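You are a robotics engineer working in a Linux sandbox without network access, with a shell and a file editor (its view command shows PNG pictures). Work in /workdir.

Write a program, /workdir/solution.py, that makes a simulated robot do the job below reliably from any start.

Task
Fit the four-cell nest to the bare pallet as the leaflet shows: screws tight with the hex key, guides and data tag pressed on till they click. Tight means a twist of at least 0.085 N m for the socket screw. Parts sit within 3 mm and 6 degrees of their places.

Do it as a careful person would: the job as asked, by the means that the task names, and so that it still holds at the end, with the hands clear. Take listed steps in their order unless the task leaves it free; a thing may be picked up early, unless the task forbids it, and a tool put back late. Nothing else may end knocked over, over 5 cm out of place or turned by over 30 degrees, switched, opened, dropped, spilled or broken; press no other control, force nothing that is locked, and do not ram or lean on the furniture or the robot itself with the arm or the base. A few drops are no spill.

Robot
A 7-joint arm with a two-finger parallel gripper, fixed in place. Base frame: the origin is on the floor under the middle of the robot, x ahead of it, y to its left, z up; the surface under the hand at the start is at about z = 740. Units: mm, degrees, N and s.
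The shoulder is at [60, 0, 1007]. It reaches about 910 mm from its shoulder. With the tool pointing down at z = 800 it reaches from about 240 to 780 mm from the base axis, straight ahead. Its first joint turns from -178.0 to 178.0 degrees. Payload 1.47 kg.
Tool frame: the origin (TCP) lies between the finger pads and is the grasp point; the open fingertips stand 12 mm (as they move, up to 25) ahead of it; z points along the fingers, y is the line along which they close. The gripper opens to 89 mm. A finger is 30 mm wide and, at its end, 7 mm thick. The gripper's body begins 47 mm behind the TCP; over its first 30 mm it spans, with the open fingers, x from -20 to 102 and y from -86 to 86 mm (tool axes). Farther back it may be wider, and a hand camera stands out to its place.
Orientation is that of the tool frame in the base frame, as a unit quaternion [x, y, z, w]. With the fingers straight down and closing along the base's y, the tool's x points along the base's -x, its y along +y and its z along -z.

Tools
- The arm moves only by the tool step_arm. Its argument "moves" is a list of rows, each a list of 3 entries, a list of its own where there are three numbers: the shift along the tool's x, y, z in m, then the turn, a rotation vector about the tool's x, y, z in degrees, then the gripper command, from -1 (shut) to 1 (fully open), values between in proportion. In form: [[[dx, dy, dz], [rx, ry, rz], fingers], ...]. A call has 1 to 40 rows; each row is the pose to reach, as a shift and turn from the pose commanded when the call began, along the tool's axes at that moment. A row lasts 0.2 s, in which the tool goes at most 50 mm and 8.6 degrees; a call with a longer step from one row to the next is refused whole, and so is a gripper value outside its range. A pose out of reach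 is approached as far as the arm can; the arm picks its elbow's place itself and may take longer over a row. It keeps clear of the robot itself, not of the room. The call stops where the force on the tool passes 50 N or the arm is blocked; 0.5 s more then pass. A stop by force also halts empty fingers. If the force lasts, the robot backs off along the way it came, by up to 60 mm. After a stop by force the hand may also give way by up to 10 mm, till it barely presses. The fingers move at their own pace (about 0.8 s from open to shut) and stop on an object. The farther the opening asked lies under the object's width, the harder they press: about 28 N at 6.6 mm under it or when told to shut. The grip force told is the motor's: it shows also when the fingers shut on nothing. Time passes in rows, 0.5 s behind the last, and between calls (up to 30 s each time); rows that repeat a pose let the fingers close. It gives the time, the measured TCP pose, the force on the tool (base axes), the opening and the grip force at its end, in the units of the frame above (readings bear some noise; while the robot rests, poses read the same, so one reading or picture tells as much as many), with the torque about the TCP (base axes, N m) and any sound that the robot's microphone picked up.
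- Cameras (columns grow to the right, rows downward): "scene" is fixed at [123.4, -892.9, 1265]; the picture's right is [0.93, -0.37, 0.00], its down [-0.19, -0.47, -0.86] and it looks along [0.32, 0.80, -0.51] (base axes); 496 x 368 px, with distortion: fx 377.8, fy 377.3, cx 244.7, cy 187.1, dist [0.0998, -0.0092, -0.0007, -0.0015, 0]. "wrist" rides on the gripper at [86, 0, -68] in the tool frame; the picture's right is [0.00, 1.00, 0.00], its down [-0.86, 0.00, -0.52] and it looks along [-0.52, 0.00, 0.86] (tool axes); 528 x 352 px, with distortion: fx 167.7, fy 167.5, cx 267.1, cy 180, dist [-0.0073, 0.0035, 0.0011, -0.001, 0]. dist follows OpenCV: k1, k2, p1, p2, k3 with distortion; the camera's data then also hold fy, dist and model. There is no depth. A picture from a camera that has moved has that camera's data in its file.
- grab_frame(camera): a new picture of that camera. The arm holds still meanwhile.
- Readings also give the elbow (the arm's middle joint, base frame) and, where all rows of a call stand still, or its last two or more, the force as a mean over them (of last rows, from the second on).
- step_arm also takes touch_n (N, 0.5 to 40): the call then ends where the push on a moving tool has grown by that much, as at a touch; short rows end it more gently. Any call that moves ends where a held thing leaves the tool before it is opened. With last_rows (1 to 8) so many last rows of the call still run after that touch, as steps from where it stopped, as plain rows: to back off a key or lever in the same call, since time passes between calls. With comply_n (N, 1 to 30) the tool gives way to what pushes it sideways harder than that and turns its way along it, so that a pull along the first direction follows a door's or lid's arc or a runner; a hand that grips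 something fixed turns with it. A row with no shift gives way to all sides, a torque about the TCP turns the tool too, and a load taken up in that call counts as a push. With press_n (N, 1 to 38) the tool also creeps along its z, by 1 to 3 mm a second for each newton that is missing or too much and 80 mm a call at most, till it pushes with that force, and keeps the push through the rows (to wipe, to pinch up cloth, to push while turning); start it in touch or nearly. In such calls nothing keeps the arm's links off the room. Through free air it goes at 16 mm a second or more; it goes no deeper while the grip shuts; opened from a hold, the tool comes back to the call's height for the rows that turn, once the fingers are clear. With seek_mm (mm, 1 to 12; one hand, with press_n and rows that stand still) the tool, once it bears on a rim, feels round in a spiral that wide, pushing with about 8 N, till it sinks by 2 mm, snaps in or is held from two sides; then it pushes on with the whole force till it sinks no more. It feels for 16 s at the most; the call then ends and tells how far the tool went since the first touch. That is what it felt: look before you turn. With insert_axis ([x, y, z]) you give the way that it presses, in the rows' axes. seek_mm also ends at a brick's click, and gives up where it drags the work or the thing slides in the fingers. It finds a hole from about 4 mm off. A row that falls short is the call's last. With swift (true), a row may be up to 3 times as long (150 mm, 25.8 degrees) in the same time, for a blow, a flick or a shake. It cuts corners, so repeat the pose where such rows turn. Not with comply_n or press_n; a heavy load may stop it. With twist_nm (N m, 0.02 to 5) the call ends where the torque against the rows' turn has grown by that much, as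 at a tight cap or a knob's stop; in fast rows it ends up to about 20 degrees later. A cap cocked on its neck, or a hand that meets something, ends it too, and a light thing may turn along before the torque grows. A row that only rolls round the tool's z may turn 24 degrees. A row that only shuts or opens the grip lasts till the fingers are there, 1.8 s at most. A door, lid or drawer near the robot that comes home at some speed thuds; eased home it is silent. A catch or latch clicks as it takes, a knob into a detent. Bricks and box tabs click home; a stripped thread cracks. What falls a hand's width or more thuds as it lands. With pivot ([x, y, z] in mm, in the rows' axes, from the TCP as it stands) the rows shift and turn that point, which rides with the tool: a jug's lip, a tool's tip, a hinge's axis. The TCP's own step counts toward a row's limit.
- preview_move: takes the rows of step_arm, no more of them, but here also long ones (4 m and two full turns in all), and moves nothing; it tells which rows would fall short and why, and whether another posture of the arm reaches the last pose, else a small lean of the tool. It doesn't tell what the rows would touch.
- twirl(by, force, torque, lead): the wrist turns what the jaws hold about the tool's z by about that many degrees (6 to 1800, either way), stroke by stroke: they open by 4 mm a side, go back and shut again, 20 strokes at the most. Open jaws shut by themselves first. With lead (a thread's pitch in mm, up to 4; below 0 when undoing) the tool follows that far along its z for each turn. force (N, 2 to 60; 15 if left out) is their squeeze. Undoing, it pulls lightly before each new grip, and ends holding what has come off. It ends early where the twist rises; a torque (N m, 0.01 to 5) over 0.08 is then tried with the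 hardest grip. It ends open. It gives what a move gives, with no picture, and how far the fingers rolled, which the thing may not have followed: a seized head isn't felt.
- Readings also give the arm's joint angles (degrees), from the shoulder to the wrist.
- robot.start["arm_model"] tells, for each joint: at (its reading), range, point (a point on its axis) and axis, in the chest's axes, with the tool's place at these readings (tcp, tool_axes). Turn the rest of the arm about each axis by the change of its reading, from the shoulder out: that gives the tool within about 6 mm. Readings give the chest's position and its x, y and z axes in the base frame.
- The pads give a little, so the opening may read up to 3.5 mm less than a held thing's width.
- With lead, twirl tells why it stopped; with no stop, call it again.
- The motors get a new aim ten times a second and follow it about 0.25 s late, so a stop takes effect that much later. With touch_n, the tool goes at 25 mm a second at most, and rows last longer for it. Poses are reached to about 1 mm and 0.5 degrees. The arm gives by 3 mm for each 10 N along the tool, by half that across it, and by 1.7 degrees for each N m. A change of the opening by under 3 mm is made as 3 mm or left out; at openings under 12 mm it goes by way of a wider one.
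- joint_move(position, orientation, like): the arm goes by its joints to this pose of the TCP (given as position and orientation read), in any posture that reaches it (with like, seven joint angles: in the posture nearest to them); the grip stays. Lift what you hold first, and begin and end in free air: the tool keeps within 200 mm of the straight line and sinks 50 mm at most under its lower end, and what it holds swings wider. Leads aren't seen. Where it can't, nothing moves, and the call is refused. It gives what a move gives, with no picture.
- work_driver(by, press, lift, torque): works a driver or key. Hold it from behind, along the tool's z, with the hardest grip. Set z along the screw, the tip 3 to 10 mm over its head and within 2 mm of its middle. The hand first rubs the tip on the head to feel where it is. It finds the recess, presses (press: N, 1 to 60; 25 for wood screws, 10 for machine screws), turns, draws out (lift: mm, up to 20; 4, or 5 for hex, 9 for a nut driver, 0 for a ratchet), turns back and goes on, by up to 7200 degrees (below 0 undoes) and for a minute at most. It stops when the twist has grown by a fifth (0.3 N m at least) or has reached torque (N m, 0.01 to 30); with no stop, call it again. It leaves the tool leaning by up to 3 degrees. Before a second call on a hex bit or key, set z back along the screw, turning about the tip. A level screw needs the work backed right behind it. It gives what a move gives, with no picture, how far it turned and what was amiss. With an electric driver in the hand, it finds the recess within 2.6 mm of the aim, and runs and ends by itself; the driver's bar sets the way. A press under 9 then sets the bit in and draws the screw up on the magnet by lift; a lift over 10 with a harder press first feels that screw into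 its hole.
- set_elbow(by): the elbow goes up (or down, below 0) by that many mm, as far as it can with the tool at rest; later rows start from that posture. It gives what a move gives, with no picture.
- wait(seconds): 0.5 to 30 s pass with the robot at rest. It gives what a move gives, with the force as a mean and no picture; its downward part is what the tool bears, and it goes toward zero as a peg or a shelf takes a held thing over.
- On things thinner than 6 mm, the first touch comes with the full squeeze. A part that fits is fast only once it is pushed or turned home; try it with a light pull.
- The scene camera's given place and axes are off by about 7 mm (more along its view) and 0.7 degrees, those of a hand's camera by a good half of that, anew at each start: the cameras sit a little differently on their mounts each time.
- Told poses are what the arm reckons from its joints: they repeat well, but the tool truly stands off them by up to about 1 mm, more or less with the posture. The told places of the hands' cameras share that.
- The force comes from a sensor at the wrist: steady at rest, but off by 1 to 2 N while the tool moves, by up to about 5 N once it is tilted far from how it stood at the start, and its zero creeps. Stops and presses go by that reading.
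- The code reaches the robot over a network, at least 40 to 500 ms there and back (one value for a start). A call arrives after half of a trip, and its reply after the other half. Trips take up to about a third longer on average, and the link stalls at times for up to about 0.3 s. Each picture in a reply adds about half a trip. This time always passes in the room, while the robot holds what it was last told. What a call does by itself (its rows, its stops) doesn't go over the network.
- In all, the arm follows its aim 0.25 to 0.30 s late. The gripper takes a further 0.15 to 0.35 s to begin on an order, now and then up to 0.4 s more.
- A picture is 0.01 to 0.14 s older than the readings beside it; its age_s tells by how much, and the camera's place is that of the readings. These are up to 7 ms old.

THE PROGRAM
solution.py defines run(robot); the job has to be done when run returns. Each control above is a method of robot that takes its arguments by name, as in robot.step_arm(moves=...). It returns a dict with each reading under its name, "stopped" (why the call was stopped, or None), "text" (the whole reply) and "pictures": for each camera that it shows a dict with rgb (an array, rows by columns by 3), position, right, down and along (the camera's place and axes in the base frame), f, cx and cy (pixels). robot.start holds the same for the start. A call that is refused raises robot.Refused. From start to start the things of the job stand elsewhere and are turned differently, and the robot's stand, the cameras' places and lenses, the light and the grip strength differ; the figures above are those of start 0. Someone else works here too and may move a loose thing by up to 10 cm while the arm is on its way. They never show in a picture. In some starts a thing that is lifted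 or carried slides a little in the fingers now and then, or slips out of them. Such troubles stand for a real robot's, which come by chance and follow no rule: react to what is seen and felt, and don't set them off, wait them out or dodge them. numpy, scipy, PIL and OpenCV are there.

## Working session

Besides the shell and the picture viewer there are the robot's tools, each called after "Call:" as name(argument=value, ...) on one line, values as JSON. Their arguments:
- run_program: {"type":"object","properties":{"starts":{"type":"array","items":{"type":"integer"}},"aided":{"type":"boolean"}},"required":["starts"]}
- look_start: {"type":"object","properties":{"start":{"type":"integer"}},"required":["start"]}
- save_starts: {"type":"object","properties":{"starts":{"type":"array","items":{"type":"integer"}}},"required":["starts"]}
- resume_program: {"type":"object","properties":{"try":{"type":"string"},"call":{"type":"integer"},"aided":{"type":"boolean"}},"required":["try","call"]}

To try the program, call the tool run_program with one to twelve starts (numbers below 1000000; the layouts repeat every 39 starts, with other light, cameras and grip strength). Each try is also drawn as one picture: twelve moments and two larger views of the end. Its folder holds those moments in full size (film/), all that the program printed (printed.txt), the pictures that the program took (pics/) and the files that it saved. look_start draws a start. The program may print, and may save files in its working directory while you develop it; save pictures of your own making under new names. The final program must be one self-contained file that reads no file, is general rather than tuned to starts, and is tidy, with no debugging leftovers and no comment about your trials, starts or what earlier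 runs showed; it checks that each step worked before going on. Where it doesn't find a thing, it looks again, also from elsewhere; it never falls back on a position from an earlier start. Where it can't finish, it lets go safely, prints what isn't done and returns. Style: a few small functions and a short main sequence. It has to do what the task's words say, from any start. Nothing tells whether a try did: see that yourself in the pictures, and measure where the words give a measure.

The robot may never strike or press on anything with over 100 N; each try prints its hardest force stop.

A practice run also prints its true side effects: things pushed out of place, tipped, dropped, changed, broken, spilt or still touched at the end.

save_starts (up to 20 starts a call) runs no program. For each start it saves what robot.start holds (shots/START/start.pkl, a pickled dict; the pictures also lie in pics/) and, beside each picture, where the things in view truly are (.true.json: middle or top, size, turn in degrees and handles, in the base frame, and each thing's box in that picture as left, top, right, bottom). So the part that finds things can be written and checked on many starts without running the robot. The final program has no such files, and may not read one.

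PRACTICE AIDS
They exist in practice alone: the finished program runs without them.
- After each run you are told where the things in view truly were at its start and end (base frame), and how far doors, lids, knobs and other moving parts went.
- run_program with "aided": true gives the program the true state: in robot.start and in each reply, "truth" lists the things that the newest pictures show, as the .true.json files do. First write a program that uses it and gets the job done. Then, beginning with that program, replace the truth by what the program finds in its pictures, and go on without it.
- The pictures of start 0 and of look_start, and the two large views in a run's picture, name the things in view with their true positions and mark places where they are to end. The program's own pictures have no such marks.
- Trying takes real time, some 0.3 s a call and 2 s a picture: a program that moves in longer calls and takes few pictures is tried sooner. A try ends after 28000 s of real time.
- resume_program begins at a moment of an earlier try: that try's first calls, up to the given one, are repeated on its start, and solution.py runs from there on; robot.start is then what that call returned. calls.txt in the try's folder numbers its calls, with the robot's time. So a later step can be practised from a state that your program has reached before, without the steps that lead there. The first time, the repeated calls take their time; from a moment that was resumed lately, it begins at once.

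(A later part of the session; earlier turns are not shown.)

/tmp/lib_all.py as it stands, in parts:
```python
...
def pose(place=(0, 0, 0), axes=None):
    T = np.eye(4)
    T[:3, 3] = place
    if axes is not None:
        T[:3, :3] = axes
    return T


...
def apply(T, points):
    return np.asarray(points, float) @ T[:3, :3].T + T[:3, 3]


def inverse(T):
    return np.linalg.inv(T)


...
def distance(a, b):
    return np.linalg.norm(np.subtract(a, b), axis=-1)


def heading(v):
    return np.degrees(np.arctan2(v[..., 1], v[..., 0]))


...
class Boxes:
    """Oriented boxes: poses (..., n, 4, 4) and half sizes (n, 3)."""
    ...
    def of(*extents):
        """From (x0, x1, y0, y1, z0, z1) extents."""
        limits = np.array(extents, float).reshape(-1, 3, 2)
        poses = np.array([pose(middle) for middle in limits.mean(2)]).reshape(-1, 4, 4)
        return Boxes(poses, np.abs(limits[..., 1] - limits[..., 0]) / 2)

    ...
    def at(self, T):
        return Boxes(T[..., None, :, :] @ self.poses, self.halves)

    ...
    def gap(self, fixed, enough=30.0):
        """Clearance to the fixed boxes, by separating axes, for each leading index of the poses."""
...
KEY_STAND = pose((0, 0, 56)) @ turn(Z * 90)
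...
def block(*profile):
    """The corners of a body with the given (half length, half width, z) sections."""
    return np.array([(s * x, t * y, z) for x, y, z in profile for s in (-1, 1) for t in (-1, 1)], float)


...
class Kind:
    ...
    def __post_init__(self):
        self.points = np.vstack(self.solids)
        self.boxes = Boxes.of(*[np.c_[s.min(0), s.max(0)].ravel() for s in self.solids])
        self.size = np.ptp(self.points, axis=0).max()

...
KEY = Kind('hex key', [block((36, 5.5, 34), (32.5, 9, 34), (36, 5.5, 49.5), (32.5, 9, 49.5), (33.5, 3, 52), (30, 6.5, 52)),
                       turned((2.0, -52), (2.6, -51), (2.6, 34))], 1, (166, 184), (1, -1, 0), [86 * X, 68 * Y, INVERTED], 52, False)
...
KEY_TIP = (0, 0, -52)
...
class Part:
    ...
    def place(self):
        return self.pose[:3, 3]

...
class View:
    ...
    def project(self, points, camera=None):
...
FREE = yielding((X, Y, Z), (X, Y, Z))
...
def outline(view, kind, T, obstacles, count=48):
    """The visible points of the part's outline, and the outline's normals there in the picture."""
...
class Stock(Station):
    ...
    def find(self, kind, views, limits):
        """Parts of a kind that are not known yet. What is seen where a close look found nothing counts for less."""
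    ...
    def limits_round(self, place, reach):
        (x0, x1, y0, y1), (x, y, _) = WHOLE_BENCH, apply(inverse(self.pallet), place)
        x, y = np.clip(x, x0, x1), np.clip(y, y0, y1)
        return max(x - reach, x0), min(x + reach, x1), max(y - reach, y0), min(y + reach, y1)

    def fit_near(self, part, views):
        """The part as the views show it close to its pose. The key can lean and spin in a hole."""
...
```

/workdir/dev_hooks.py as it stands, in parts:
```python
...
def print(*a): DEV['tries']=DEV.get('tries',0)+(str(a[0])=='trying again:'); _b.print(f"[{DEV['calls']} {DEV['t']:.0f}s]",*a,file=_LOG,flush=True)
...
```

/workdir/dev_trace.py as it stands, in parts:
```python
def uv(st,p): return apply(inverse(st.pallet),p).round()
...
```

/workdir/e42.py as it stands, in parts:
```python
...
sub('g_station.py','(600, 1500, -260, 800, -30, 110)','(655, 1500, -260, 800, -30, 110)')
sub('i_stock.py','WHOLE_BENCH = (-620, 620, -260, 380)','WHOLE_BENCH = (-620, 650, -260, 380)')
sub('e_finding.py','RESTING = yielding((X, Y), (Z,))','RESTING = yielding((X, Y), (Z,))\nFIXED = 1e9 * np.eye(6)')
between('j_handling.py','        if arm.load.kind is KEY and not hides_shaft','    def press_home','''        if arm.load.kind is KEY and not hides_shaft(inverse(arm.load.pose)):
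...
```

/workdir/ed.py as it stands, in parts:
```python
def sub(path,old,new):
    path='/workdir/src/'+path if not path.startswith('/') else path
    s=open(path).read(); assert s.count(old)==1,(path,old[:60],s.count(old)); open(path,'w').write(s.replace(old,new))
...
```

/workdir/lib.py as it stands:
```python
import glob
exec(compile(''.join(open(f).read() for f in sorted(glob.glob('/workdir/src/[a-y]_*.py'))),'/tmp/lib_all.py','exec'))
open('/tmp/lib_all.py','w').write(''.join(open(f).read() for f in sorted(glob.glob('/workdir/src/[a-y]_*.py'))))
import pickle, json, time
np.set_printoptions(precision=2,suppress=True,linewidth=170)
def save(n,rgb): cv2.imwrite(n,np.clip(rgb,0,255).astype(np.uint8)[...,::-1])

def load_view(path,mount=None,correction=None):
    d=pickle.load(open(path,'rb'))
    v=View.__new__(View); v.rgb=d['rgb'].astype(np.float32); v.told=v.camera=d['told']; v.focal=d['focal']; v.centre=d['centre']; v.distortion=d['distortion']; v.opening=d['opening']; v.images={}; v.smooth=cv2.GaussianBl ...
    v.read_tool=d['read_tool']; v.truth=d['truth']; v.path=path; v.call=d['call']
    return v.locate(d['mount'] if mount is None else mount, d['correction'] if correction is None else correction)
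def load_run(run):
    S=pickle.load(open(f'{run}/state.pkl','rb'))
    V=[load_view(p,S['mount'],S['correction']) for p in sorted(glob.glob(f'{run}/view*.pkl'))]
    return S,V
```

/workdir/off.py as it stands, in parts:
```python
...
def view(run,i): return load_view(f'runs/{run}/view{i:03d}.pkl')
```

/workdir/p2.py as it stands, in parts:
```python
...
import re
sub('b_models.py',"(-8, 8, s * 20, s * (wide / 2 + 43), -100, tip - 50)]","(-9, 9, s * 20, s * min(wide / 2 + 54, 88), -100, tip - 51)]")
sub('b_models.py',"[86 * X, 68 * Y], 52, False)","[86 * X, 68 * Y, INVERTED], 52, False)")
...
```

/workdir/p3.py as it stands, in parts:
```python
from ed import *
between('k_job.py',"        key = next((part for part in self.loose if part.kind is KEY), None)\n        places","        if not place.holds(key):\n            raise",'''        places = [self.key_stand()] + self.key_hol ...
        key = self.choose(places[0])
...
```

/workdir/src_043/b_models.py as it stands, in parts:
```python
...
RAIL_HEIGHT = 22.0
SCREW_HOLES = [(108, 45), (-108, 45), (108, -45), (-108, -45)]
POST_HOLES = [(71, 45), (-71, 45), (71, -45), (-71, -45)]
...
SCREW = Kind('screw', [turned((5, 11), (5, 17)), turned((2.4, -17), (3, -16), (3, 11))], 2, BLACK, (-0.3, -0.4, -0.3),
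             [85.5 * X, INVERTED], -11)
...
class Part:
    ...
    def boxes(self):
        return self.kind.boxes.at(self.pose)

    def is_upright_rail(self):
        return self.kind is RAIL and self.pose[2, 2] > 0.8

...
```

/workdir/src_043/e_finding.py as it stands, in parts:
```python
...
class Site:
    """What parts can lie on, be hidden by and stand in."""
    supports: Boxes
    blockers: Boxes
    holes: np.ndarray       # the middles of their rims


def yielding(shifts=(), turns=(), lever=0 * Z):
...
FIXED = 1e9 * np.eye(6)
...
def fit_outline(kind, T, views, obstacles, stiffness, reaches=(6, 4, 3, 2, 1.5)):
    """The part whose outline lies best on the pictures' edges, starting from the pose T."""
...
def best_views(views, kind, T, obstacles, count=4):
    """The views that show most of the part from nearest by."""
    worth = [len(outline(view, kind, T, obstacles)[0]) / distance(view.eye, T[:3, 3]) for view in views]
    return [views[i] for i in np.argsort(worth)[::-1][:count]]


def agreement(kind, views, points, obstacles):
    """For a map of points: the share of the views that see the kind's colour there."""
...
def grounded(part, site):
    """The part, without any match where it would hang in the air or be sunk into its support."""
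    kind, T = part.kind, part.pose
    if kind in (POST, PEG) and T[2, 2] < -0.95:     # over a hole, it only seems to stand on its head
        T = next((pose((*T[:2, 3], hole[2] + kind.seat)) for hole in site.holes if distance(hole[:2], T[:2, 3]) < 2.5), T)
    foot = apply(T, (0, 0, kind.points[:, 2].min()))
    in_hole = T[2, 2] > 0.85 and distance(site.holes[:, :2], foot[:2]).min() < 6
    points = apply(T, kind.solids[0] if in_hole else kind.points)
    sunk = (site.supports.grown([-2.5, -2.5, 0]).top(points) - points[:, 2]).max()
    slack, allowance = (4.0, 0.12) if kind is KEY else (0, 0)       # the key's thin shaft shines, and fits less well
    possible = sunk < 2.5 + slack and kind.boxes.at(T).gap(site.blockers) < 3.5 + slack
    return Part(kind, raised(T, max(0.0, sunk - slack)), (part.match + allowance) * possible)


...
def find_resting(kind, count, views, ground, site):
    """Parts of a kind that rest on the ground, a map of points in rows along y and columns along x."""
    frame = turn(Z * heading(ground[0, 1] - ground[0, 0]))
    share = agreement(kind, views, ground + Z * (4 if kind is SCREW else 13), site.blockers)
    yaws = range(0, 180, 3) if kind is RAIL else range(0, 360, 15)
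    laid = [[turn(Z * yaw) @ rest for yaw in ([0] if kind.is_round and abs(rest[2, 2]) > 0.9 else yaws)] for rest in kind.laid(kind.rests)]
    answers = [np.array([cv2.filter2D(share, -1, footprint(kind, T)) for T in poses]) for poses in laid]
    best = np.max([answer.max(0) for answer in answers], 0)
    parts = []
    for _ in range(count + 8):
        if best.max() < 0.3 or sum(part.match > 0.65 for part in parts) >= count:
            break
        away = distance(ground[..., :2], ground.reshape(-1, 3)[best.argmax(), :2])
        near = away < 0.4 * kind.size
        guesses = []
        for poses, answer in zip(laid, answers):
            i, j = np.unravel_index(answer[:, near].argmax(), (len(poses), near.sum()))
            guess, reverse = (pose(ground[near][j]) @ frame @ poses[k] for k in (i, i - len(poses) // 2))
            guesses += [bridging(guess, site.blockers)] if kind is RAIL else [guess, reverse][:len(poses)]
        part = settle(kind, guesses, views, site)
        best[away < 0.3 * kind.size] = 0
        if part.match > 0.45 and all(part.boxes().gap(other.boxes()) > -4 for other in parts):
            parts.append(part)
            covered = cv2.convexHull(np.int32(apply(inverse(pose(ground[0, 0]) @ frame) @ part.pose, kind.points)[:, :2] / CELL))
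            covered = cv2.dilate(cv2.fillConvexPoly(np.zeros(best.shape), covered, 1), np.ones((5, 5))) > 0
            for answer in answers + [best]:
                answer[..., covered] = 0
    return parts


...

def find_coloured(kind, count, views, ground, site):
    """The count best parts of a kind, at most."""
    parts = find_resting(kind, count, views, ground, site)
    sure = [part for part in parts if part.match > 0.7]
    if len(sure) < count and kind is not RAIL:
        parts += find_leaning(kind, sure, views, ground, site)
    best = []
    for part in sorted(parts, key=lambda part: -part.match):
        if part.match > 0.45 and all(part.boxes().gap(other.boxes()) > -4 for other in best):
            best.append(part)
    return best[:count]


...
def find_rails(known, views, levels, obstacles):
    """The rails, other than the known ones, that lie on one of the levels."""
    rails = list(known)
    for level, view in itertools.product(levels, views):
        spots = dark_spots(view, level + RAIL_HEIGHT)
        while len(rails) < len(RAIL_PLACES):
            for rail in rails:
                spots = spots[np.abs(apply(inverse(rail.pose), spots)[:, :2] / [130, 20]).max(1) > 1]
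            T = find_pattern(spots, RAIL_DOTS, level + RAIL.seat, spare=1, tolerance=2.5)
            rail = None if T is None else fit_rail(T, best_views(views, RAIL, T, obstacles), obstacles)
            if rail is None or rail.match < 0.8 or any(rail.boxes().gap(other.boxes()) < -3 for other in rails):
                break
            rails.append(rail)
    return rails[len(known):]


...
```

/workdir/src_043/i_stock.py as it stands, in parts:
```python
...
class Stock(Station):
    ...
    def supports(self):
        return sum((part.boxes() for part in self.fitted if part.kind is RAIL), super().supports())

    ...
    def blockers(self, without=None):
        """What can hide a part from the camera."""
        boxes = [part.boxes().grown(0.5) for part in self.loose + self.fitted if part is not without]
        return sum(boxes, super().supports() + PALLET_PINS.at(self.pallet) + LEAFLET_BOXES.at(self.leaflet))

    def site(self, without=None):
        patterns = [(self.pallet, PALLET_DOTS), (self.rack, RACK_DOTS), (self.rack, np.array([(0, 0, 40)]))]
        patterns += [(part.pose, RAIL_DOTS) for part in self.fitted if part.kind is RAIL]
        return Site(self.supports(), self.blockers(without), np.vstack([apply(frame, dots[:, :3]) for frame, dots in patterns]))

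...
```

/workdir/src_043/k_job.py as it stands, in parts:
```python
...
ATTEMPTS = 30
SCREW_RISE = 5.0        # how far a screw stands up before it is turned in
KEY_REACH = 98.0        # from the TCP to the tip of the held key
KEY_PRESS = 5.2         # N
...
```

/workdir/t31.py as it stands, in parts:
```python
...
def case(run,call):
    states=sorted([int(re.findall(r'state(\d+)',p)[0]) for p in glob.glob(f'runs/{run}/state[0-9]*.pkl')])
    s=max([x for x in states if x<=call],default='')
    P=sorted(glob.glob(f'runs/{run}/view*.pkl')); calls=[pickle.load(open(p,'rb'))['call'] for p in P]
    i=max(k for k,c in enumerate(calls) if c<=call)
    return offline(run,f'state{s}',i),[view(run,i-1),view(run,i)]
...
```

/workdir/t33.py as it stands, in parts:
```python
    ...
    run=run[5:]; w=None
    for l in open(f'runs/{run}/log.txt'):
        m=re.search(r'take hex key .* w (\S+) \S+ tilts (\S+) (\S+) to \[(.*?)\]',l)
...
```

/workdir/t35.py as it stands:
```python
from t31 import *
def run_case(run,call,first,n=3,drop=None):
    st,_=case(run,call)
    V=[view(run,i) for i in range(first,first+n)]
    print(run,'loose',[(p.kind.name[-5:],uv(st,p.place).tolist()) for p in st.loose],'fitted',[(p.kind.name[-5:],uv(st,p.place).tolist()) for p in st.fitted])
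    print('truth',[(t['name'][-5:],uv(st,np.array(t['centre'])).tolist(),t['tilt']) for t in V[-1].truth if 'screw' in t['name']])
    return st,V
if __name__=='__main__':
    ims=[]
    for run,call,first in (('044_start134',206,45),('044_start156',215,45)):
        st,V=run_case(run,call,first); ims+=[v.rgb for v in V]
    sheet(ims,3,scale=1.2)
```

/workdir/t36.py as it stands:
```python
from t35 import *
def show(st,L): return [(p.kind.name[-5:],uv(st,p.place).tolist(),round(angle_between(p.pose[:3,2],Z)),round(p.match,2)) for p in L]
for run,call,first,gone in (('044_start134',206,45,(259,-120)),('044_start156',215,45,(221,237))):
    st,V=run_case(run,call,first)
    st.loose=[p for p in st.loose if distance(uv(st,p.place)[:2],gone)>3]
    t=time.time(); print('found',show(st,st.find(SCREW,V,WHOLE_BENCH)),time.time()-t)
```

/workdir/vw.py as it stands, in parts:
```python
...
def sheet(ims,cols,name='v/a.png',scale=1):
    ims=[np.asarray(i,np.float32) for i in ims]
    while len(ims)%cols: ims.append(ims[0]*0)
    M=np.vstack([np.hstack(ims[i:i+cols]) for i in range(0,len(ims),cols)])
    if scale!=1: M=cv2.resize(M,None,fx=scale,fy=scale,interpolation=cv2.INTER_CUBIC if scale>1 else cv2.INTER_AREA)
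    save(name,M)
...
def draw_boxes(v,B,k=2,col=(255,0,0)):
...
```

View /workdir/v/a.png

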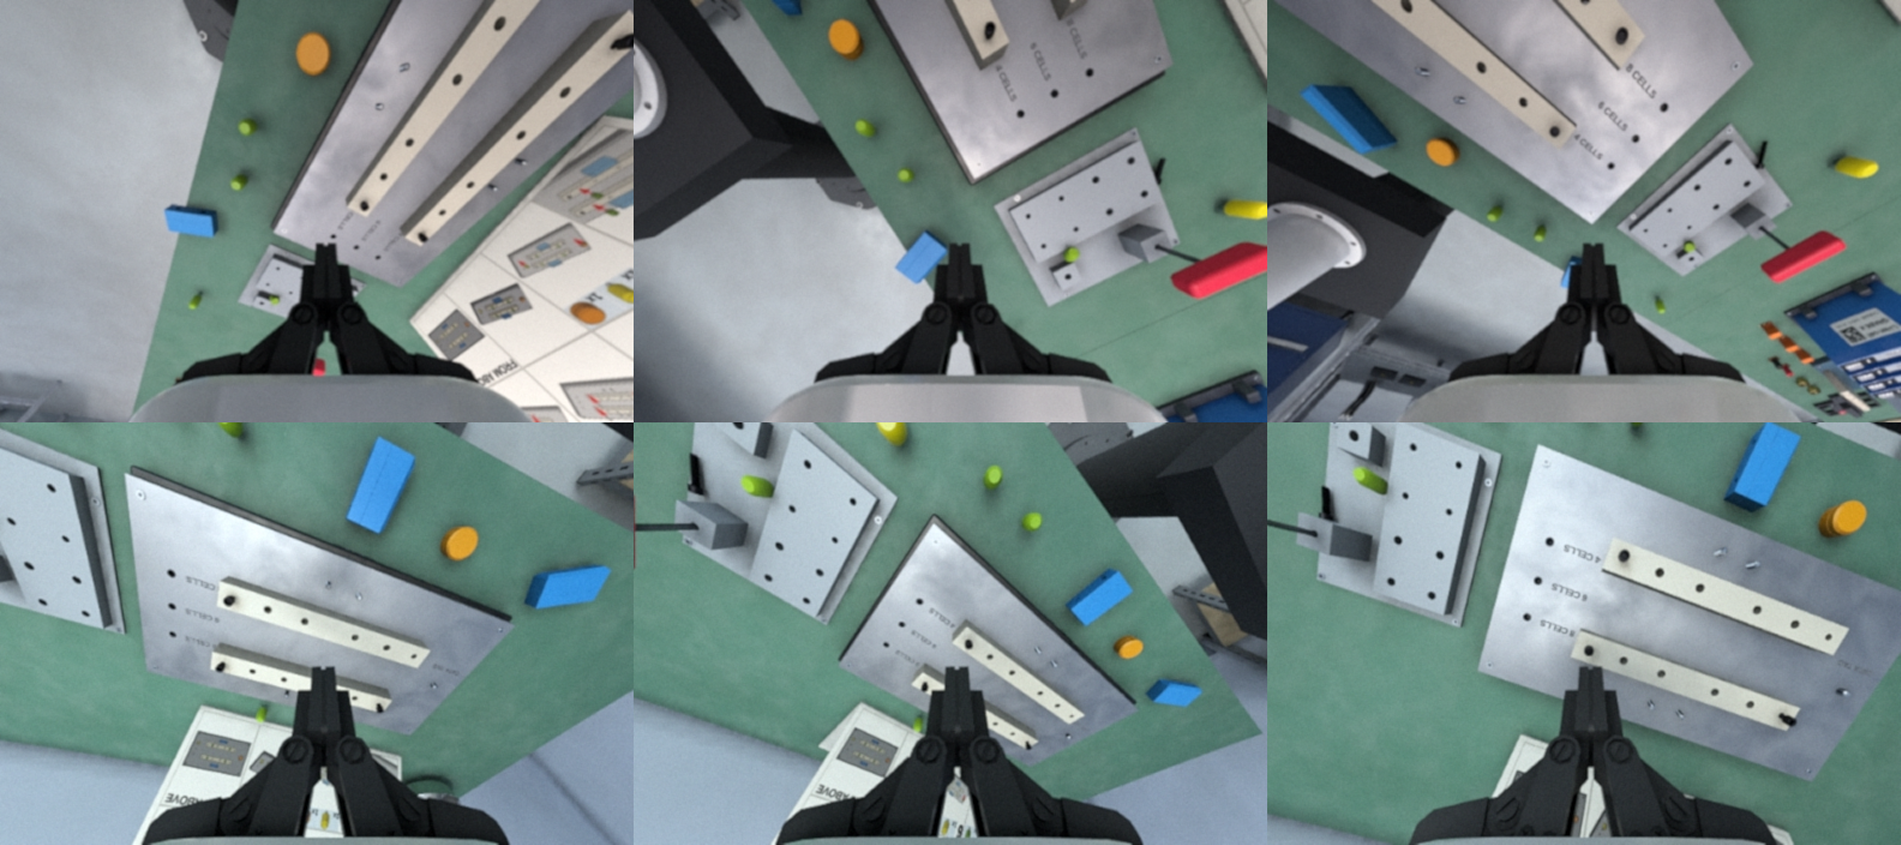

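```bash
cd /workdir && cat ed.py && cat > e44.py <<'E'
from ed import *
sub('e_finding.py','''    holes: np.ndarray       # the middles of their rims
''','''    holes: np.ndarray       # the middles of their rims
    known: list             # parts that are not looked for
''')
sub('e_finding.py','''    """The part, without any match where it would hang in the air or be sunk into its support."""''',
'''    """The part, without any match where it would hang in the air, be sunk into its support or double a known one."""''')
sub('e_finding.py','''    possible = sunk < 2.5 + slack and kind.boxes.at(T).gap(site.blockers) < 3.5 + slack
''','''    possible = (sunk < 2.5 + slack and kind.boxes.at(T).gap(site.blockers) < 3.5 + slack
                and part.is_apart_from(other for other in site.known if other.kind is kind))
''')
sub('e_finding.py','''        if part.match > 0.45 and all(part.boxes().gap(other.boxes()) > -4 for other in parts):''','''        if part.match > 0.45 and part.is_apart_from(parts):''')
sub('e_finding.py','''        if part.match > 0.45 and all(part.boxes().gap(other.boxes()) > -4 for other in best):''','''        if part.match > 0.45 and part.is_apart_from(best):''')
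sub('e_finding.py','''rail.match < 0.8 or any(rail.boxes().gap(other.boxes()) < -3 for other in rails):''','''rail.match < 0.8 or not rail.is_apart_from(rails):''')
sub('e_finding.py','''def find_coloured(kind, count, views, ground, site):
    """The count best parts of a kind, at most."""
    parts = find_resting(kind, count, views, ground, site)
''','''def find_sunk_screws(views, ground, site):
    """Screws that have fallen into a deep hole and show little more than their heads."""
    dark = agreement(SCREW, views, site.holes[None] + Z * (SCREW_RISE + 3), site.blockers)[0] > 0.6
    guesses = [pose(hole + Z * (SCREW_RISE + SCREW.seat)) for hole in site.holes[dark] if distance(ground, hole).min() < 5]
    return [grounded(fit_outline(SCREW, T, best_views(views, SCREW, T, site.blockers), site.blockers, FIXED, (2,)), site)
            for T in guesses]


def find_coloured(kind, count, views, ground, site):
    """The count best parts of a kind, at most."""
    parts = find_resting(kind, count, views, ground, site) + (find_sunk_screws(views, ground, site) if kind is SCREW else [])
''')
sub('b_models.py','''    def is_upright_rail(self):''','''    def is_apart_from(self, others):
        return all(self.boxes().gap(other.boxes()) > -4 for other in others)

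    def is_upright_rail(self):''')
sub('b_models.py','''SCREW_HOLES = [''','''SCREW_RISE = 5.0        # how far a screw stands up before it is turned in
SCREW_HOLES = [''')
sub('k_job.py','''SCREW_RISE = 5.0        # how far a screw stands up before it is turned in
''','')
sub('i_stock.py','''        return Site(self.supports(), self.blockers(without), np.vstack([apply(frame, dots[:, :3]) for frame, dots in patterns]))''',
'''        holes = np.vstack([apply(frame, dots[:, :3]) for frame, dots in patterns])
        return Site(self.supports(), self.blockers(without), holes, [part for part in self.loose + self.fitted if part is not without])''')
E
python3 e44.py && python3 t36.py; ./rng.sh 044_start160 300 480 170 "rub |pressed" | head -70
```

```text
def sub(path,old,new):
    path='/workdir/src/'+path if not path.startswith('/') else path
    s=open(path).read(); assert s.count(old)==1,(path,old[:60],s.count(old)); open(path,'w').write(s.replace(old,new))
def between(path,a,b,new):
    """replace from the start of a up to the start of b"""
    path='/workdir/src/'+path if not path.startswith('/') else path
    s=open(path).read(); assert s.count(a)==1,(a,s.count(a)); i=s.index(a); j=s.index(b,i+1) if b else len(s); open(path,'w').write(s[:i]+new+s[j:])
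044_start134 loose [('x key', [390.0, 30.0, 26.0]), ('guide', [273.0, -226.0, -21.0]), ('guide', [-71.0, -187.0, -10.0]), ('a tag', [12.0, -165.0, -22.0]), ('g peg', [410.0, 149.0, -11.0]), (' post', [104.0, -196.0, -14.0]), (' post', [172.0, -184.0, -14.0]), (' post', [443.0, -181.0, -14.0]), (' post', [363.0, -55.0, -11.0]), ('screw', [259.0, -120.0, -26.0]), ('screw', [323.0, 90.0, -23.0])] fitted [('rail', [0.0, 45.0, 11.0]), ('rail', [0.0, -45.0, 11.0]), ('screw', [108.0, 45.0, 16.0]), ('screw', [-108.0, 45.0, 16.0])]
truth [('screw', [107.0, -45.0, 16.0], 0), ('screw', [-109.0, 45.0, 16.0], 0), ('screw', [322.0, 90.0, -24.0], 76), ('screw', [107.0, 45.0, 16.0], 0)]
found [('screw', [108.0, -45.0, 16.0], 0, np.float64(0.79))] 1.9603838920593262
044_start156 loose [('x key', [390.0, 30.0, 26.0]), ('guide', [-253.0, -175.0, -21.0]), ('guide', [2.0, -182.0, -20.0]), ('a tag', [-103.0, -171.0, -21.0]), ('g peg', [285.0, -152.0, -11.0]), (' post', [139.0, -181.0, -14.0]), (' post', [361.0, -35.0, -10.0]), (' post', [196.0, -181.0, -14.0]), (' post', [44.0, 165.0, -14.0]), ('screw', [221.0, 237.0, -26.0]), ('screw', [422.0, -0.0, -22.0])] fitted [('rail', [0.0, 45.0, 11.0]), ('rail', [-0.0, -45.0, 11.0]), ('screw', [108.0, 45.0, 16.0]), ('screw', [-108.0, 45.0, 16.0])]
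truth [('screw', [109.0, -45.0, 16.0], 0), ('screw', [423.0, 0.0, -22.0], 85), ('screw', [109.0, 45.0, 16.0], 0), ('screw', [-107.0, 46.0, 16.0], 0)]
found [('screw', [108.0, -45.0, 16.0], 0, np.float64(0.82))] 1.844114065170288
[300 474s] near 59 [ 1.1 0.5 -0. ] m0.88
[300 474s] DONE screw true-est [ 0.24 -0.03 0.16] tilt 0 0.0 yaw -114.0 -45.0 
[300 474s] === tighten screw [108. 45. 16.]
[306 484s] near 60 [-0. -0.2 -0. ] m0.77
[306 484s] take hex key [390. 30. 26.] m0.77 cost 0.0 w 18 33 tilts -1 0 to [390. 30. 26.] view 62
[310 492s] near 62 [ 0.2 -0. 0. ] m0.86
[312 496s] felt None
[315 500s] width 18.0
[316 502s] MOVED hex key [641.0, 238.0, 851.0] 46.0 -> [684.0, 169.0, 750.0] -88.0 83
[317 502s] joint_move {} [610.1, 287.7, 903.8] F [0.4, 0.0, 0.6] w 0.0 ['heard: thud, thud', 'stopped: the held thing left the tool']
[317 502s] trying again: it slipped out of the fingers
[317 502s] LOOK FOR {'hex key': 1} view 63
[323 509s] near 63 [-0.8 -0. -0. ] m0.18
[323 509s] still missing {}
[323 509s] === advance hex key [390. 30. 26.]
[328 521s] take hex key [471. 15. -19.] m0.58 cost 3.3 w 18 33 tilts -2 0 to [-165. -70. 7.] view 68
[332 532s] near 68 [-0.6 0.6 -0. ] m0.50
[334 536s] felt None
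[336 539s] trying again: the hex key is not properly between the fingers
[341 546s] take hex key [471. 15. -19.] m0.63 cost 3.3 w 18 33 tilts -2 0 to [-165. -70. 7.] view 71
[345 555s] near 71 [-0.5 1.1 0. ] m0.51
[347 559s] felt None
[349 562s] trying again: the hex key is not properly between the fingers
[354 569s] take hex key [470. 15. -19.] m0.65 cost 3.3 w 18 33 tilts 2 0 to [-165. -70. 7.] view 74
[358 582s] near 74 [ 0.5 -2.8 0. ] m0.38
[360 586s] felt None
[362 589s] trying again: the hex key is not properly between the fingers
[367 598s] take hex key [415. -49. -20.] m0.63 cost 3.2 w 18 33 tilts 4 0 to [-290. -130. -23.] view 77
[370 611s] near 77 [0.4 0.2 0. ] m0.30
[372 615s] felt None
[374 617s] trying again: the hex key is not properly between the fingers
[380 627s] take hex key [471. 15. -20.] m0.78 cost 4.1 w 18 33 tilts -26 -23 to [-165. -70. 7.] view 80
[383 636s] near 80 [-1.2 0.3 0. ] m0.50
[385 640s] felt -2.0
[388 644s] trying again: the hex key is not properly between the fingers
[393 652s] take hex key [469. 13. -20.] m0.69 cost 4.1 w 18 33 tilts -26 -23 to [-165. -70. 7.] view 83
[396 662s] near 83 [-0.4 0. 0. ] m0.55
[398 667s] felt -2.3
[401 670s] trying again: the hex key is not properly between the fingers
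[406 677s] take hex key [468. 11. -20.] m0.67 cost 4.0 w 18 33 tilts -19 -23 to [150. 85. 7.] view 86
[409 688s] near 86 [-0.4 -0.1 0. ] m0.57
[411 693s] felt -1.6
[412 695s] MOVED hex key [683.0, 170.0, 750.0] -86.0 -> [681.0, 168.0, 750.0] -87.0 87
[414 696s] trying again: the hex key is not properly between the fingers
[420 708s] take hex key [412. -53. -20.] m0.66 cost 4.5 w 18 33 tilts 27 23 to [150. -85. 7.] view 89
[424 722s] near 89 [ 0.2 -0.6 0. ] m0.31
[426 726s] felt -1.8
[427 728s] MOVED hex key [681.0, 168.0, 750.0] -87.0 -> [681.0, 168.0, 755.0] -87.0 93
[428 730s] MOVED hex key [681.0, 168.0, 755.0] -87.0 -> [681.0, 169.0, 750.0] -87.0 87
[429 730s] trying again: the hex key is not properly between the fingers
[434 739s] take hex key [469. 10. -21.] m0.77 cost 4.1 w 72 79 tilts 3 4 to [-165. -70. 7.] view 92
[438 750s] near 92 [-1.5 1.8 0. ] m0.50
[440 754s] felt None
[441 757s] MOVED hex key [681.0, 168.0, 750.0] -86.0 -> [680.0, 168.0, 794.0] -86.0 87
[442 757s] width 72.0
[456 777s] MOVED hex key [178.0, 558.0, 809.0] -15.0 -> [178.0, 559.0, 777.0] -15.0 85
[457 777s] felt 10.8
[463 786s] take hex key [-165. -71. 7.] m0.85 cost 2.6 w 72 87 tilts -33 53 to [390. 30. 26.] view 95
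[467 793s] near 95 [ 0.6 -0.2 0. ] m0.79
[469 797s] felt None
[471 801s] width 72.0
```

```bash
cd /workdir && cat > t37.py <<'E'
from t35 import *
run='044_start160'
st,V=case(run,328)
V=[view(run,i) for i in (66,67,68,80)]
for v in V: print([(uv(st,np.array(t['centre'])).tolist(),t['yaw']-round(heading(st.pallet[:3,0])),t['tilt'],t.get('size')) for t in v.truth if t['name']=='hex key'])
st.loose=[p for p in st.loose if p.kind is not KEY]
P=st.find(KEY,V[:2],st.limits_round(apply(st.pallet,(450,0,-20)),120))
ims=[]
for p in P:
    print(uv(st,p.place),p.match,(inverse(st.pallet)@p.pose)[:3,:3])
for v in V:
    im=draw_boxes(v,P[0].boxes(),3); c=np.int32(v.project(P[0].place[None])[0]*3); c=np.clip(c,250,np.array(im.shape[1::-1])-250)
    ims.append(im[c[1]-250:c[1]+250,c[0]-250:c[0]+250])
sheet(ims,4,scale=0.9)
E
python3 t37.py
```

```text
[([470.0, 14.0, -20.0], -41.0, 87, [72.0, 18.0, 104.0])]
[([470.0, 14.0, -20.0], -41.0, 87, [72.0, 18.0, 104.0])]
[([470.0, 14.0, -20.0], -41.0, 87, [72.0, 18.0, 104.0])]
[([470.0, 14.0, -20.0], -41.0, 87, [72.0, 18.0, 104.0])]
[471.  15. -19.] 0.5733706129735288 [[ 0.75  0.08 -0.65]
 [-0.66  0.03 -0.75]
 [-0.04  1.    0.08]]
```

View /workdir/v/a.png

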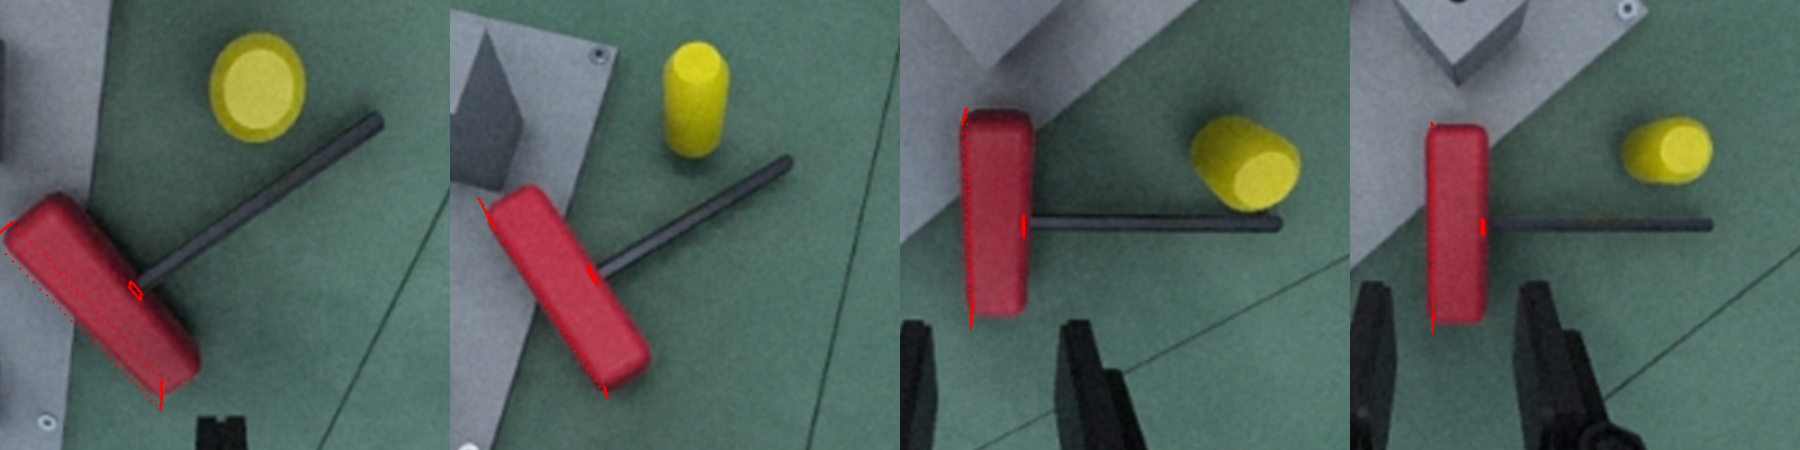

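```bash
cd /workdir && sed -n '333,338p;346,350p' runs/044_start160/calls.txt | cut -c1-260; ls runs/044_start160 | grep -v view | head -40; python3 - <<'E'
import pickle,glob
for p in sorted(glob.glob('/workdir/runs/044_start160/view*.pkl'))[66:80]:
    d=pickle.load(open(p,'rb')); print(d['call'],d['opening'])
E
```

```text
333 534.1 s step_arm
334 535.5 s step_arm
335 536.9 s step_arm
336 538.6 s step_arm
337 539.8 s step_arm
338 542.4 s joint_move
346 557.6 s step_arm
347 559.1 s step_arm
348 560.5 s step_arm
349 561.8 s step_arm
350 563.2 s step_arm
calls.txt
film
film.png
hold031.pkl
hold036.pkl
hold041.pkl
hold049.pkl
hold058.pkl
hold139.pkl
hold144.pkl
hold149.pkl
hold160.pkl
log.txt
pics
printed.txt
solution.py
state.pkl
state107.pkl
state158.pkl
state192.pkl
state249.pkl
state300.pkl
state537.pkl
state594.pkl
state61.pkl
state675.pkl
state716.pkl
state757.pkl
state775.pkl
state817.pkl
state857.pkl
state885.pkl
state935.pkl
325 0.0
328 0.0
332 32.8
339 33.1
341 33.1
345 33.1
352 32.8
354 32.8
358 32.8
365 33.1
367 33.1
370 33.1
378 32.8
380 32.8
```

```bash
cd /workdir && grep -h -A12 "take hex key" runs/0[34]*/log.txt | grep -E "take hex key|width|properly" | sed -E 's/ +/ /g' | awk '/take hex/{t=$0; next}{ if (t!="" && t !~ /\[390\. 30\. 26/) print t " => " $0; t=""}' | cut -c1-190 | head -50
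```

```text
[203 421s] take hex key [290. -85. 26.] m0.72 cost 0.7 w 18 33 tilts 6 15 to [290. -80. 26.] view 54 => [211 438s] width 18.0
[234 481s] take hex key [289. -85. 26.] m0.72 cost 0.9 w 18 33 tilts 6 15 to [290. -80. 26.] view 63 => [242 498s] width 18.0
[317 602s] take hex key [ 279. -125. -56.] m0.73 cost 3.5 w 18 33 tilts -4 -7 to [290. -80. 26.] view 81 => [326 620s] trying again: the hex key is not properly between the fingers
[340 643s] take hex key [ 279. -125. -56.] m0.71 cost 4.5 w 18 25 tilts 26 22 to [290. -80. 26.] view 87 => [349 659s] trying again: the hex key is not properly between the fingers
[355 669s] take hex key [ 279. -125. -56.] m0.69 cost 5.2 w 18 25 tilts -26 -22 to [290. -80. 26.] view 90 => [364 684s] trying again: the hex key is not properly between the fingers
[392 733s] take hex key [ 279. -126. -56.] m0.73 cost 6.9 w 18 33 tilts 21 15 to [290. -80. 26.] view 99 => [401 751s] trying again: the hex key is not properly between the fingers
[290 483s] take hex key [290. -82. 26.] m0.74 cost 0.0 w 18 33 tilts -3 0 to [290. -80. 26.] view 62 => [299 498s] width 18.1
[242 442s] take hex key [265. -80. -22.] m0.65 cost 4.1 w 72 79 tilts -35 45 to [290. -80. 26.] view 62 => [250 457s] width 72.4
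[274 496s] take hex key [207. -44. 13.] m0.70 cost 2.0 w 72 87 tilts -12 34 to [150. 85. 7.] view 71 => [281 510s] width 72.0
[291 526s] take hex key [151. 85. 10.] m0.83 cost 2.8 w 72 87 tilts -44 45 to [290. -80. 26.] view 74 => [298 537s] width 72.0
[385 670s] take hex key [287. -79. 26.] m0.77 cost 0.0 w 18 33 tilts 0 0 to [290. -80. 26.] view 87 => [394 685s] width 17.6
[450 821s] take hex key [290. -79. 26.] m0.82 cost 0.0 w 18 33 tilts 0 0 to [290. -80. 26.] view 99 => [459 837s] width 17.6
[252 435s] take hex key [290. -33. 26.] m0.73 cost 0.0 w 18 33 tilts 4 0 to [290. -35. 26.] view 57 => [262 452s] width 17.5
[369 776s] take hex key [290. -80. 26.] m0.80 cost 0.0 w 18 33 tilts -1 0 to [290. -80. 26.] view 80 => [378 790s] width 17.6
[271 488s] take hex key [294. 27. 3.] m0.84 cost 1.5 w 72 87 tilts -11 19 to [-290. 50. -23.] view 66 => [278 502s] width 72.0
[442 907s] take hex key [494. -29. -22.] m0.60 cost 1.9 w 72 87 tilts -15 -19 to [150. 85. 7.] view 95 => [450 924s] width 71.8
[302 608s] take hex key [290. -83. 26.] m0.83 cost 0.0 w 18 33 tilts -4 0 to [290. -80. 26.] view 61 => [311 628s] width 17.5
[330 584s] take hex key [291. -33. 26.] m0.81 cost 0.0 w 18 33 tilts 2 0 to [290. -35. 26.] view 69 => [339 602s] width 17.7
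[394 740s] take hex key [288. -41. 26.] m0.83 cost 0.0 w 18 33 tilts -7 0 to [290. -35. 26.] view 81 => [403 755s] width 17.7
[302 611s] take hex key [290. -74. 26.] m0.83 cost 0.0 w 18 33 tilts 7 0 to [290. -80. 26.] view 62 => [311 630s] width 17.6
[383 807s] take hex key [290. -80. 26.] m0.84 cost 0.0 w 18 33 tilts 0 0 to [290. -80. 26.] view 75 => [392 826s] width 17.6
[473 1038s] take hex key [290. -78. 26.] m0.81 cost 0.0 w 18 33 tilts 2 0 to [290. -80. 26.] view 90 => [482 1056s] width 18.1
[543 1202s] take hex key [288. -74. 26.] m0.83 cost 0.0 w 18 33 tilts 8 0 to [290. -80. 26.] view 101 => [552 1221s] width 18.1
[597 1317s] take hex key [288. -85. 26.] m0.79 cost 0.0 w 18 33 tilts -7 0 to [290. -80. 26.] view 109 => [606 1334s] width 18.1
[315 547s] take hex key [290. -81. 26.] m0.75 cost 0.0 w 18 33 tilts -1 0 to [290. -80. 26.] view 61 => [324 563s] width 17.6
[430 764s] take hex key [290. -85. 26.] m0.79 cost 0.0 w 18 33 tilts -7 0 to [290. -80. 26.] view 72 => [439 778s] width 18.0
[499 908s] take hex key [288. -81. 26.] m0.81 cost 0.0 w 18 33 tilts -2 0 to [290. -80. 26.] view 83 => [508 924s] width 18.0
[202 398s] take hex key [390. 31. 26.] m0.64 cost 0.8 w 18 33 tilts 16 15 to [290. -80. 26.] view 45 => [212 418s] width 18.1
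[290 561s] take hex key [288. -86. 26.] m0.84 cost 0.5 w 18 33 tilts -7 0 to [290. -80. 26.] view 60 => [299 581s] width 18.1
[346 614s] take hex key [411. -75. -16.] m0.75 cost 3.1 w 72 79 tilts -2 -4 to [150. -85. 7.] view 70 => [353 630s] width 72.2
[366 599s] take hex key [290. -80. 26.] m0.82 cost 0.0 w 18 33 tilts -1 0 to [290. -80. 26.] view 81 => [375 615s] width 17.5
[484 873s] take hex key [291. -79. 26.] m0.74 cost 0.0 w 18 33 tilts 1 0 to [290. -80. 26.] view 101 => [493 889s] width 17.8
[519 934s] take hex key [290. -79. 26.] m0.78 cost 0.0 w 18 33 tilts 0 0 to [290. -80. 26.] view 107 => [528 950s] width 17.5
[584 1065s] take hex key [290. -79. 26.] m0.78 cost 0.0 w 18 33 tilts 1 0 to [290. -80. 26.] view 117 => [593 1081s] width 17.5
[328 521s] take hex key [471. 15. -19.] m0.58 cost 3.3 w 18 33 tilts -2 0 to [-165. -70. 7.] view 68 => [336 539s] trying again: the hex key is not properly between the fingers
[341 546s] take hex key [471. 15. -19.] m0.63 cost 3.3 w 18 33 tilts -2 0 to [-165. -70. 7.] view 71 => [349 562s] trying again: the hex key is not properly between the fingers
[354 569s] take hex key [470. 15. -19.] m0.65 cost 3.3 w 18 33 tilts 2 0 to [-165. -70. 7.] view 74 => [362 589s] trying again: the hex key is not properly between the fingers
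[367 598s] take hex key [415. -49. -20.] m0.63 cost 3.2 w 18 33 tilts 4 0 to [-290. -130. -23.] view 77 => [374 617s] trying again: the hex key is not properly between the fingers
[380 627s] take hex key [471. 15. -20.] m0.78 cost 4.1 w 18 33 tilts -26 -23 to [-165. -70. 7.] view 80 => [388 644s] trying again: the hex key is not properly between the fingers
[393 652s] take hex key [469. 13. -20.] m0.69 cost 4.1 w 18 33 tilts -26 -23 to [-165. -70. 7.] view 83 => [401 670s] trying again: the hex key is not properly between the fingers
[406 677s] take hex key [468. 11. -20.] m0.67 cost 4.0 w 18 33 tilts -19 -23 to [150. 85. 7.] view 86 => [414 696s] trying again: the hex key is not properly between the fingers
[420 708s] take hex key [412. -53. -20.] m0.66 cost 4.5 w 18 33 tilts 27 23 to [150. -85. 7.] view 89 => [429 730s] trying again: the hex key is not properly between the fingers
[434 739s] take hex key [469. 10. -21.] m0.77 cost 4.1 w 72 79 tilts 3 4 to [-165. -70. 7.] view 92 => [442 757s] width 72.0
```

```bash
cd /workdir && cat > t38.py <<'E'
from t35 import *
run='044_start160'
st,V=case(run,328)
V=[view(run,i) for i in (66,67,68,80,93,94,95,61,60)]
st.loose=[p for p in st.loose if p.kind is not KEY]
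P=st.find(KEY,V[:2],st.limits_round(apply(st.pallet,(450,0,-20)),120))[0]
Q=st.find(KEY,V[4:6],st.limits_round(apply(st.pallet,(-165,-70,0)),120))[0]
R=Part(KEY,st.rack@KEY_STAND); R=st.fit_near(R,V[7:])
ims=[]
for v,p in zip(V,[P]*4+[Q]*3+[R]*2):
    k=5; im=cv2.resize(v.rgb,None,fx=k,fy=k,interpolation=cv2.INTER_CUBIC)
    pts,_=outline(v,KEY,p.pose,Boxes.of((0,1,0,1,0,1)),200)
    for q in v.project(pts): cv2.circle(im,tuple(np.int32((q+.5)*k)),1,(255,255,0),-1)
    for q in v.project(apply(p.pose,[KEY_TIP])): cv2.circle(im,tuple(np.int32((q+.5)*k)),3,(255,255,0),-1)
    c=np.int32(v.project(apply(p.pose,[(0,0,25)]))[0]*k); c=np.clip(c,280,np.array(im.shape[1::-1])-280)
    ims.append(im[c[1]-280:c[1]+280,c[0]-280:c[0]+280]); print(p.match)
sheet(ims,3,scale=0.8)
E
python3 t38.py
```

```text
0.5733706129735288
0.5733706129735288
0.5733706129735288
0.5733706129735288
0.8514389132485409
0.8514389132485409
0.8514389132485409
0.76911980062367
0.76911980062367
```

View /workdir/v/a.png

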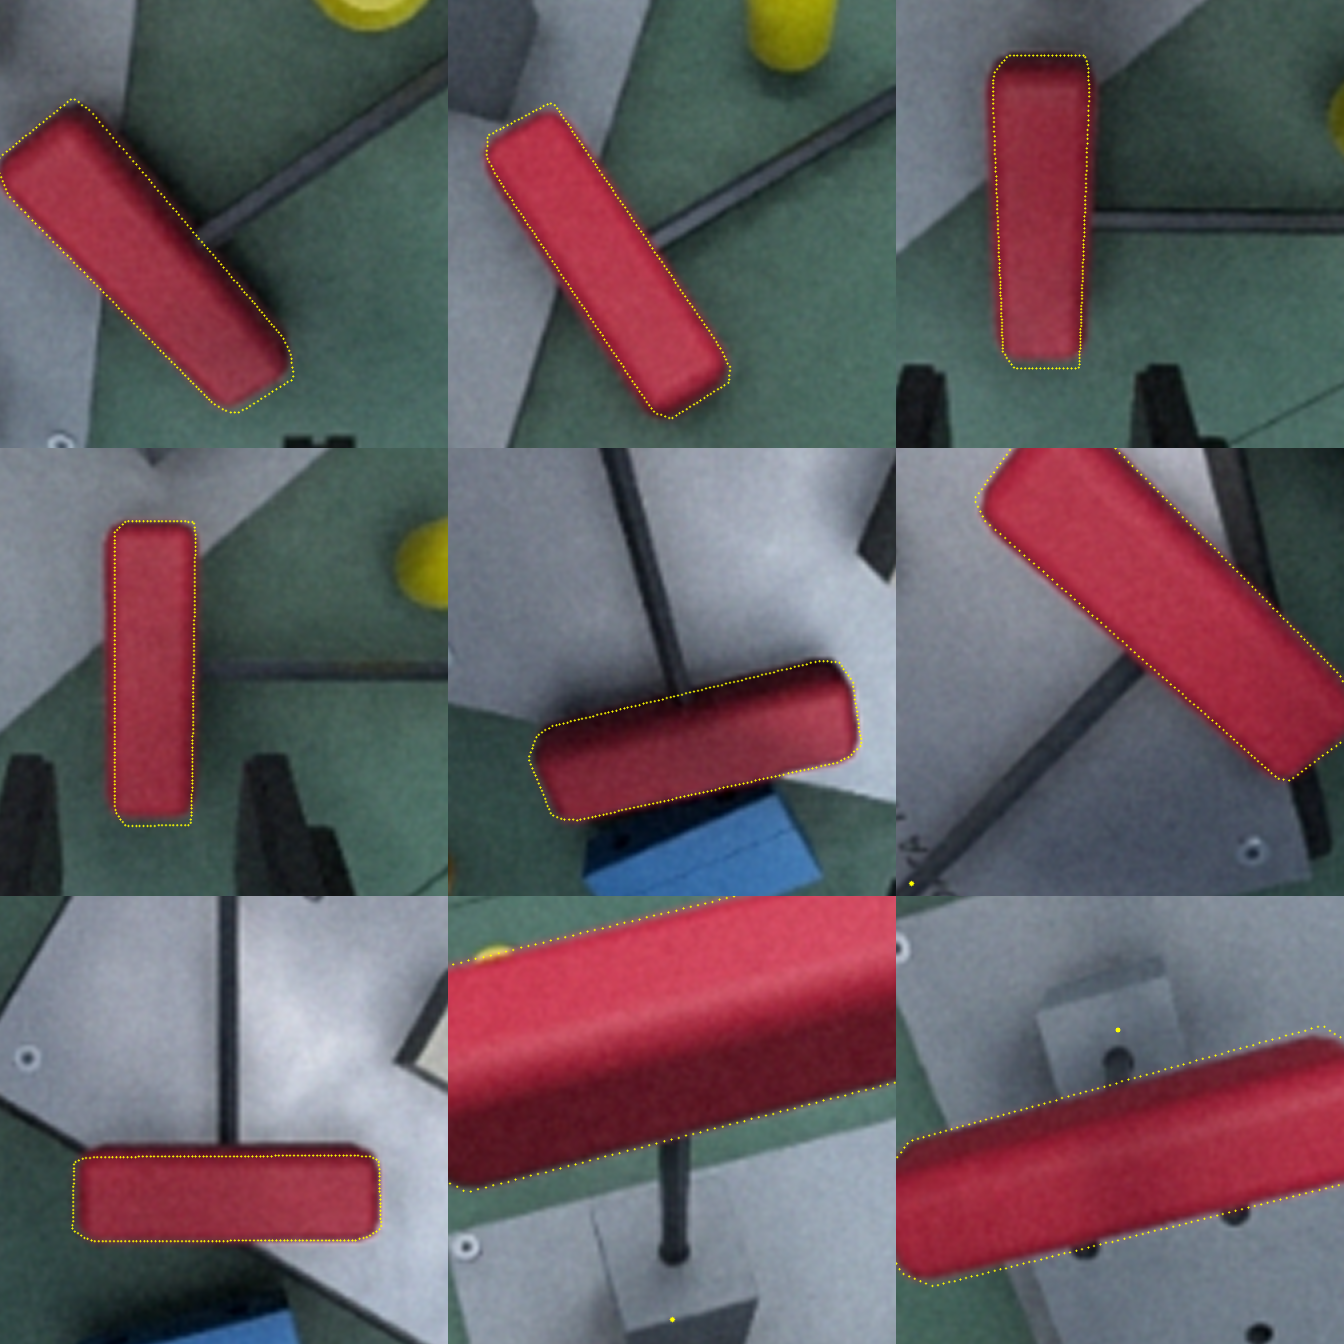

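```bash
cd /workdir && cat > t39.py <<'E'
from t35 import *
import lib
cases=[]
def add(run,call,idx,at):
    st,_=case(run,call); V=[view(run,i) for i in idx]
    st.loose=[p for p in st.loose if p.kind is not KEY]
    P=st.find(KEY,V[:2],st.limits_round(apply(st.pallet,at),120))
    if P: cases.append((st,V,P[0].pose))
add('044_start160',328,(66,67,68),(450,0,-20))
add('044_start160',460,(93,94,95),(-165,-70,0))
add('044_start160',306,(60,61,62),(390,30,0))
for run in ('043_start101','043_start102','043_start104','043_start108','043_start112','043_start113'):
    try: L=[l for l in open(f'runs/{run}/log.txt') if 'take hex key [39' in l or 'take hex key [38' in l]
    except: continue
    if L:
        call=int(L[0][1:].split()[0]); i=int(L[0].split()[-1]); add(run,call,(i-2,i-1,i),(390,30,0))
print(len(cases))
def model(z0,cb,ct=2.5,cv=3.5,L=36,W=9):
    pr=[(L-cb,W-cv-cb*0.7,z0),(L-cv-cb*0.7,W-cb,z0),(L,W-cv,z0+cb),(L-cv,W,z0+cb),(L,W-cv,52-ct),(L-cv,W,52-ct),(L-ct,W-cv-ct,52),(L-cv-ct,W-ct,52)]
    KEY.solids[0]=block(*pr); KEY.__post_init__()
def score():
    out=[]
    for st,V,T in cases:
        out.append(fit_outline(KEY,T,V,st.blockers(),FREE,(4,3,2,1.5,1.5)).match)
    return np.array(out)
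print('now',score())
for z0,cb in ((34,0),(32,0),(32,1.5),(32,2.5),(31,2.5),(30,1.5),(30,2.5),(30,3.5),(29,2.5),(28,2.5),(28,3.5)):
    model(z0,cb); s=score(); print(z0,cb,s,s.mean().round(3))
for ct,cv,L,W in ((2,3.5,36,9),(3,3.5,36,9),(2.5,2.5,36,9),(2.5,2,36,9),(2,2,36,9),(2.5,3,36,9)):
    model(30,ct,ct,cv,L,W); s=score(); print(ct,cv,L,W,s,s.mean().round(3))
E
ls runs | grep 043; python3 t39.py
```

```text
043_start1
043_start102
043_start104
043_start119
043_start120
043_start122
043_start127
043_start130
043_start131
043_start47
043_start6
043_start7
5
now [0.52 0.76 0.81 0.84 0.79]
34 0 [0.52 0.76 0.81 0.84 0.79] 0.745
32 0 [0.67 0.82 0.73 0.74 0.72] 0.736
32 1.5 [0.67 0.84 0.8  0.81 0.79] 0.779
32 2.5 [0.65 0.82 0.83 0.86 0.81] 0.793
31 2.5 [0.7  0.87 0.8  0.81 0.79] 0.792
30 1.5 [0.66 0.79 0.7  0.72 0.7 ] 0.715
30 2.5 [0.69 0.82 0.76 0.75 0.74] 0.753
30 3.5 [0.7  0.86 0.8  0.81 0.79] 0.791
29 2.5 [0.61 0.75 0.7  0.72 0.7 ] 0.698
28 2.5 [0.56 0.68 0.67 0.71 0.68] 0.661
28 3.5 [0.56 0.71 0.7  0.72 0.7 ] 0.681
2 3.5 36 9 [0.66 0.79 0.7  0.72 0.7 ] 0.713
3 3.5 36 9 [0.71 0.85 0.79 0.81 0.78] 0.79
2.5 2.5 36 9 [0.67 0.81 0.72 0.7  0.7 ] 0.721
2.5 2 36 9 [0.67 0.8  0.7  0.69 0.67] 0.706
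2 2 36 9 [0.65 0.77 0.66 0.66 0.64] 0.676
2.5 3 36 9 [0.68 0.82 0.75 0.73 0.71] 0.737
```

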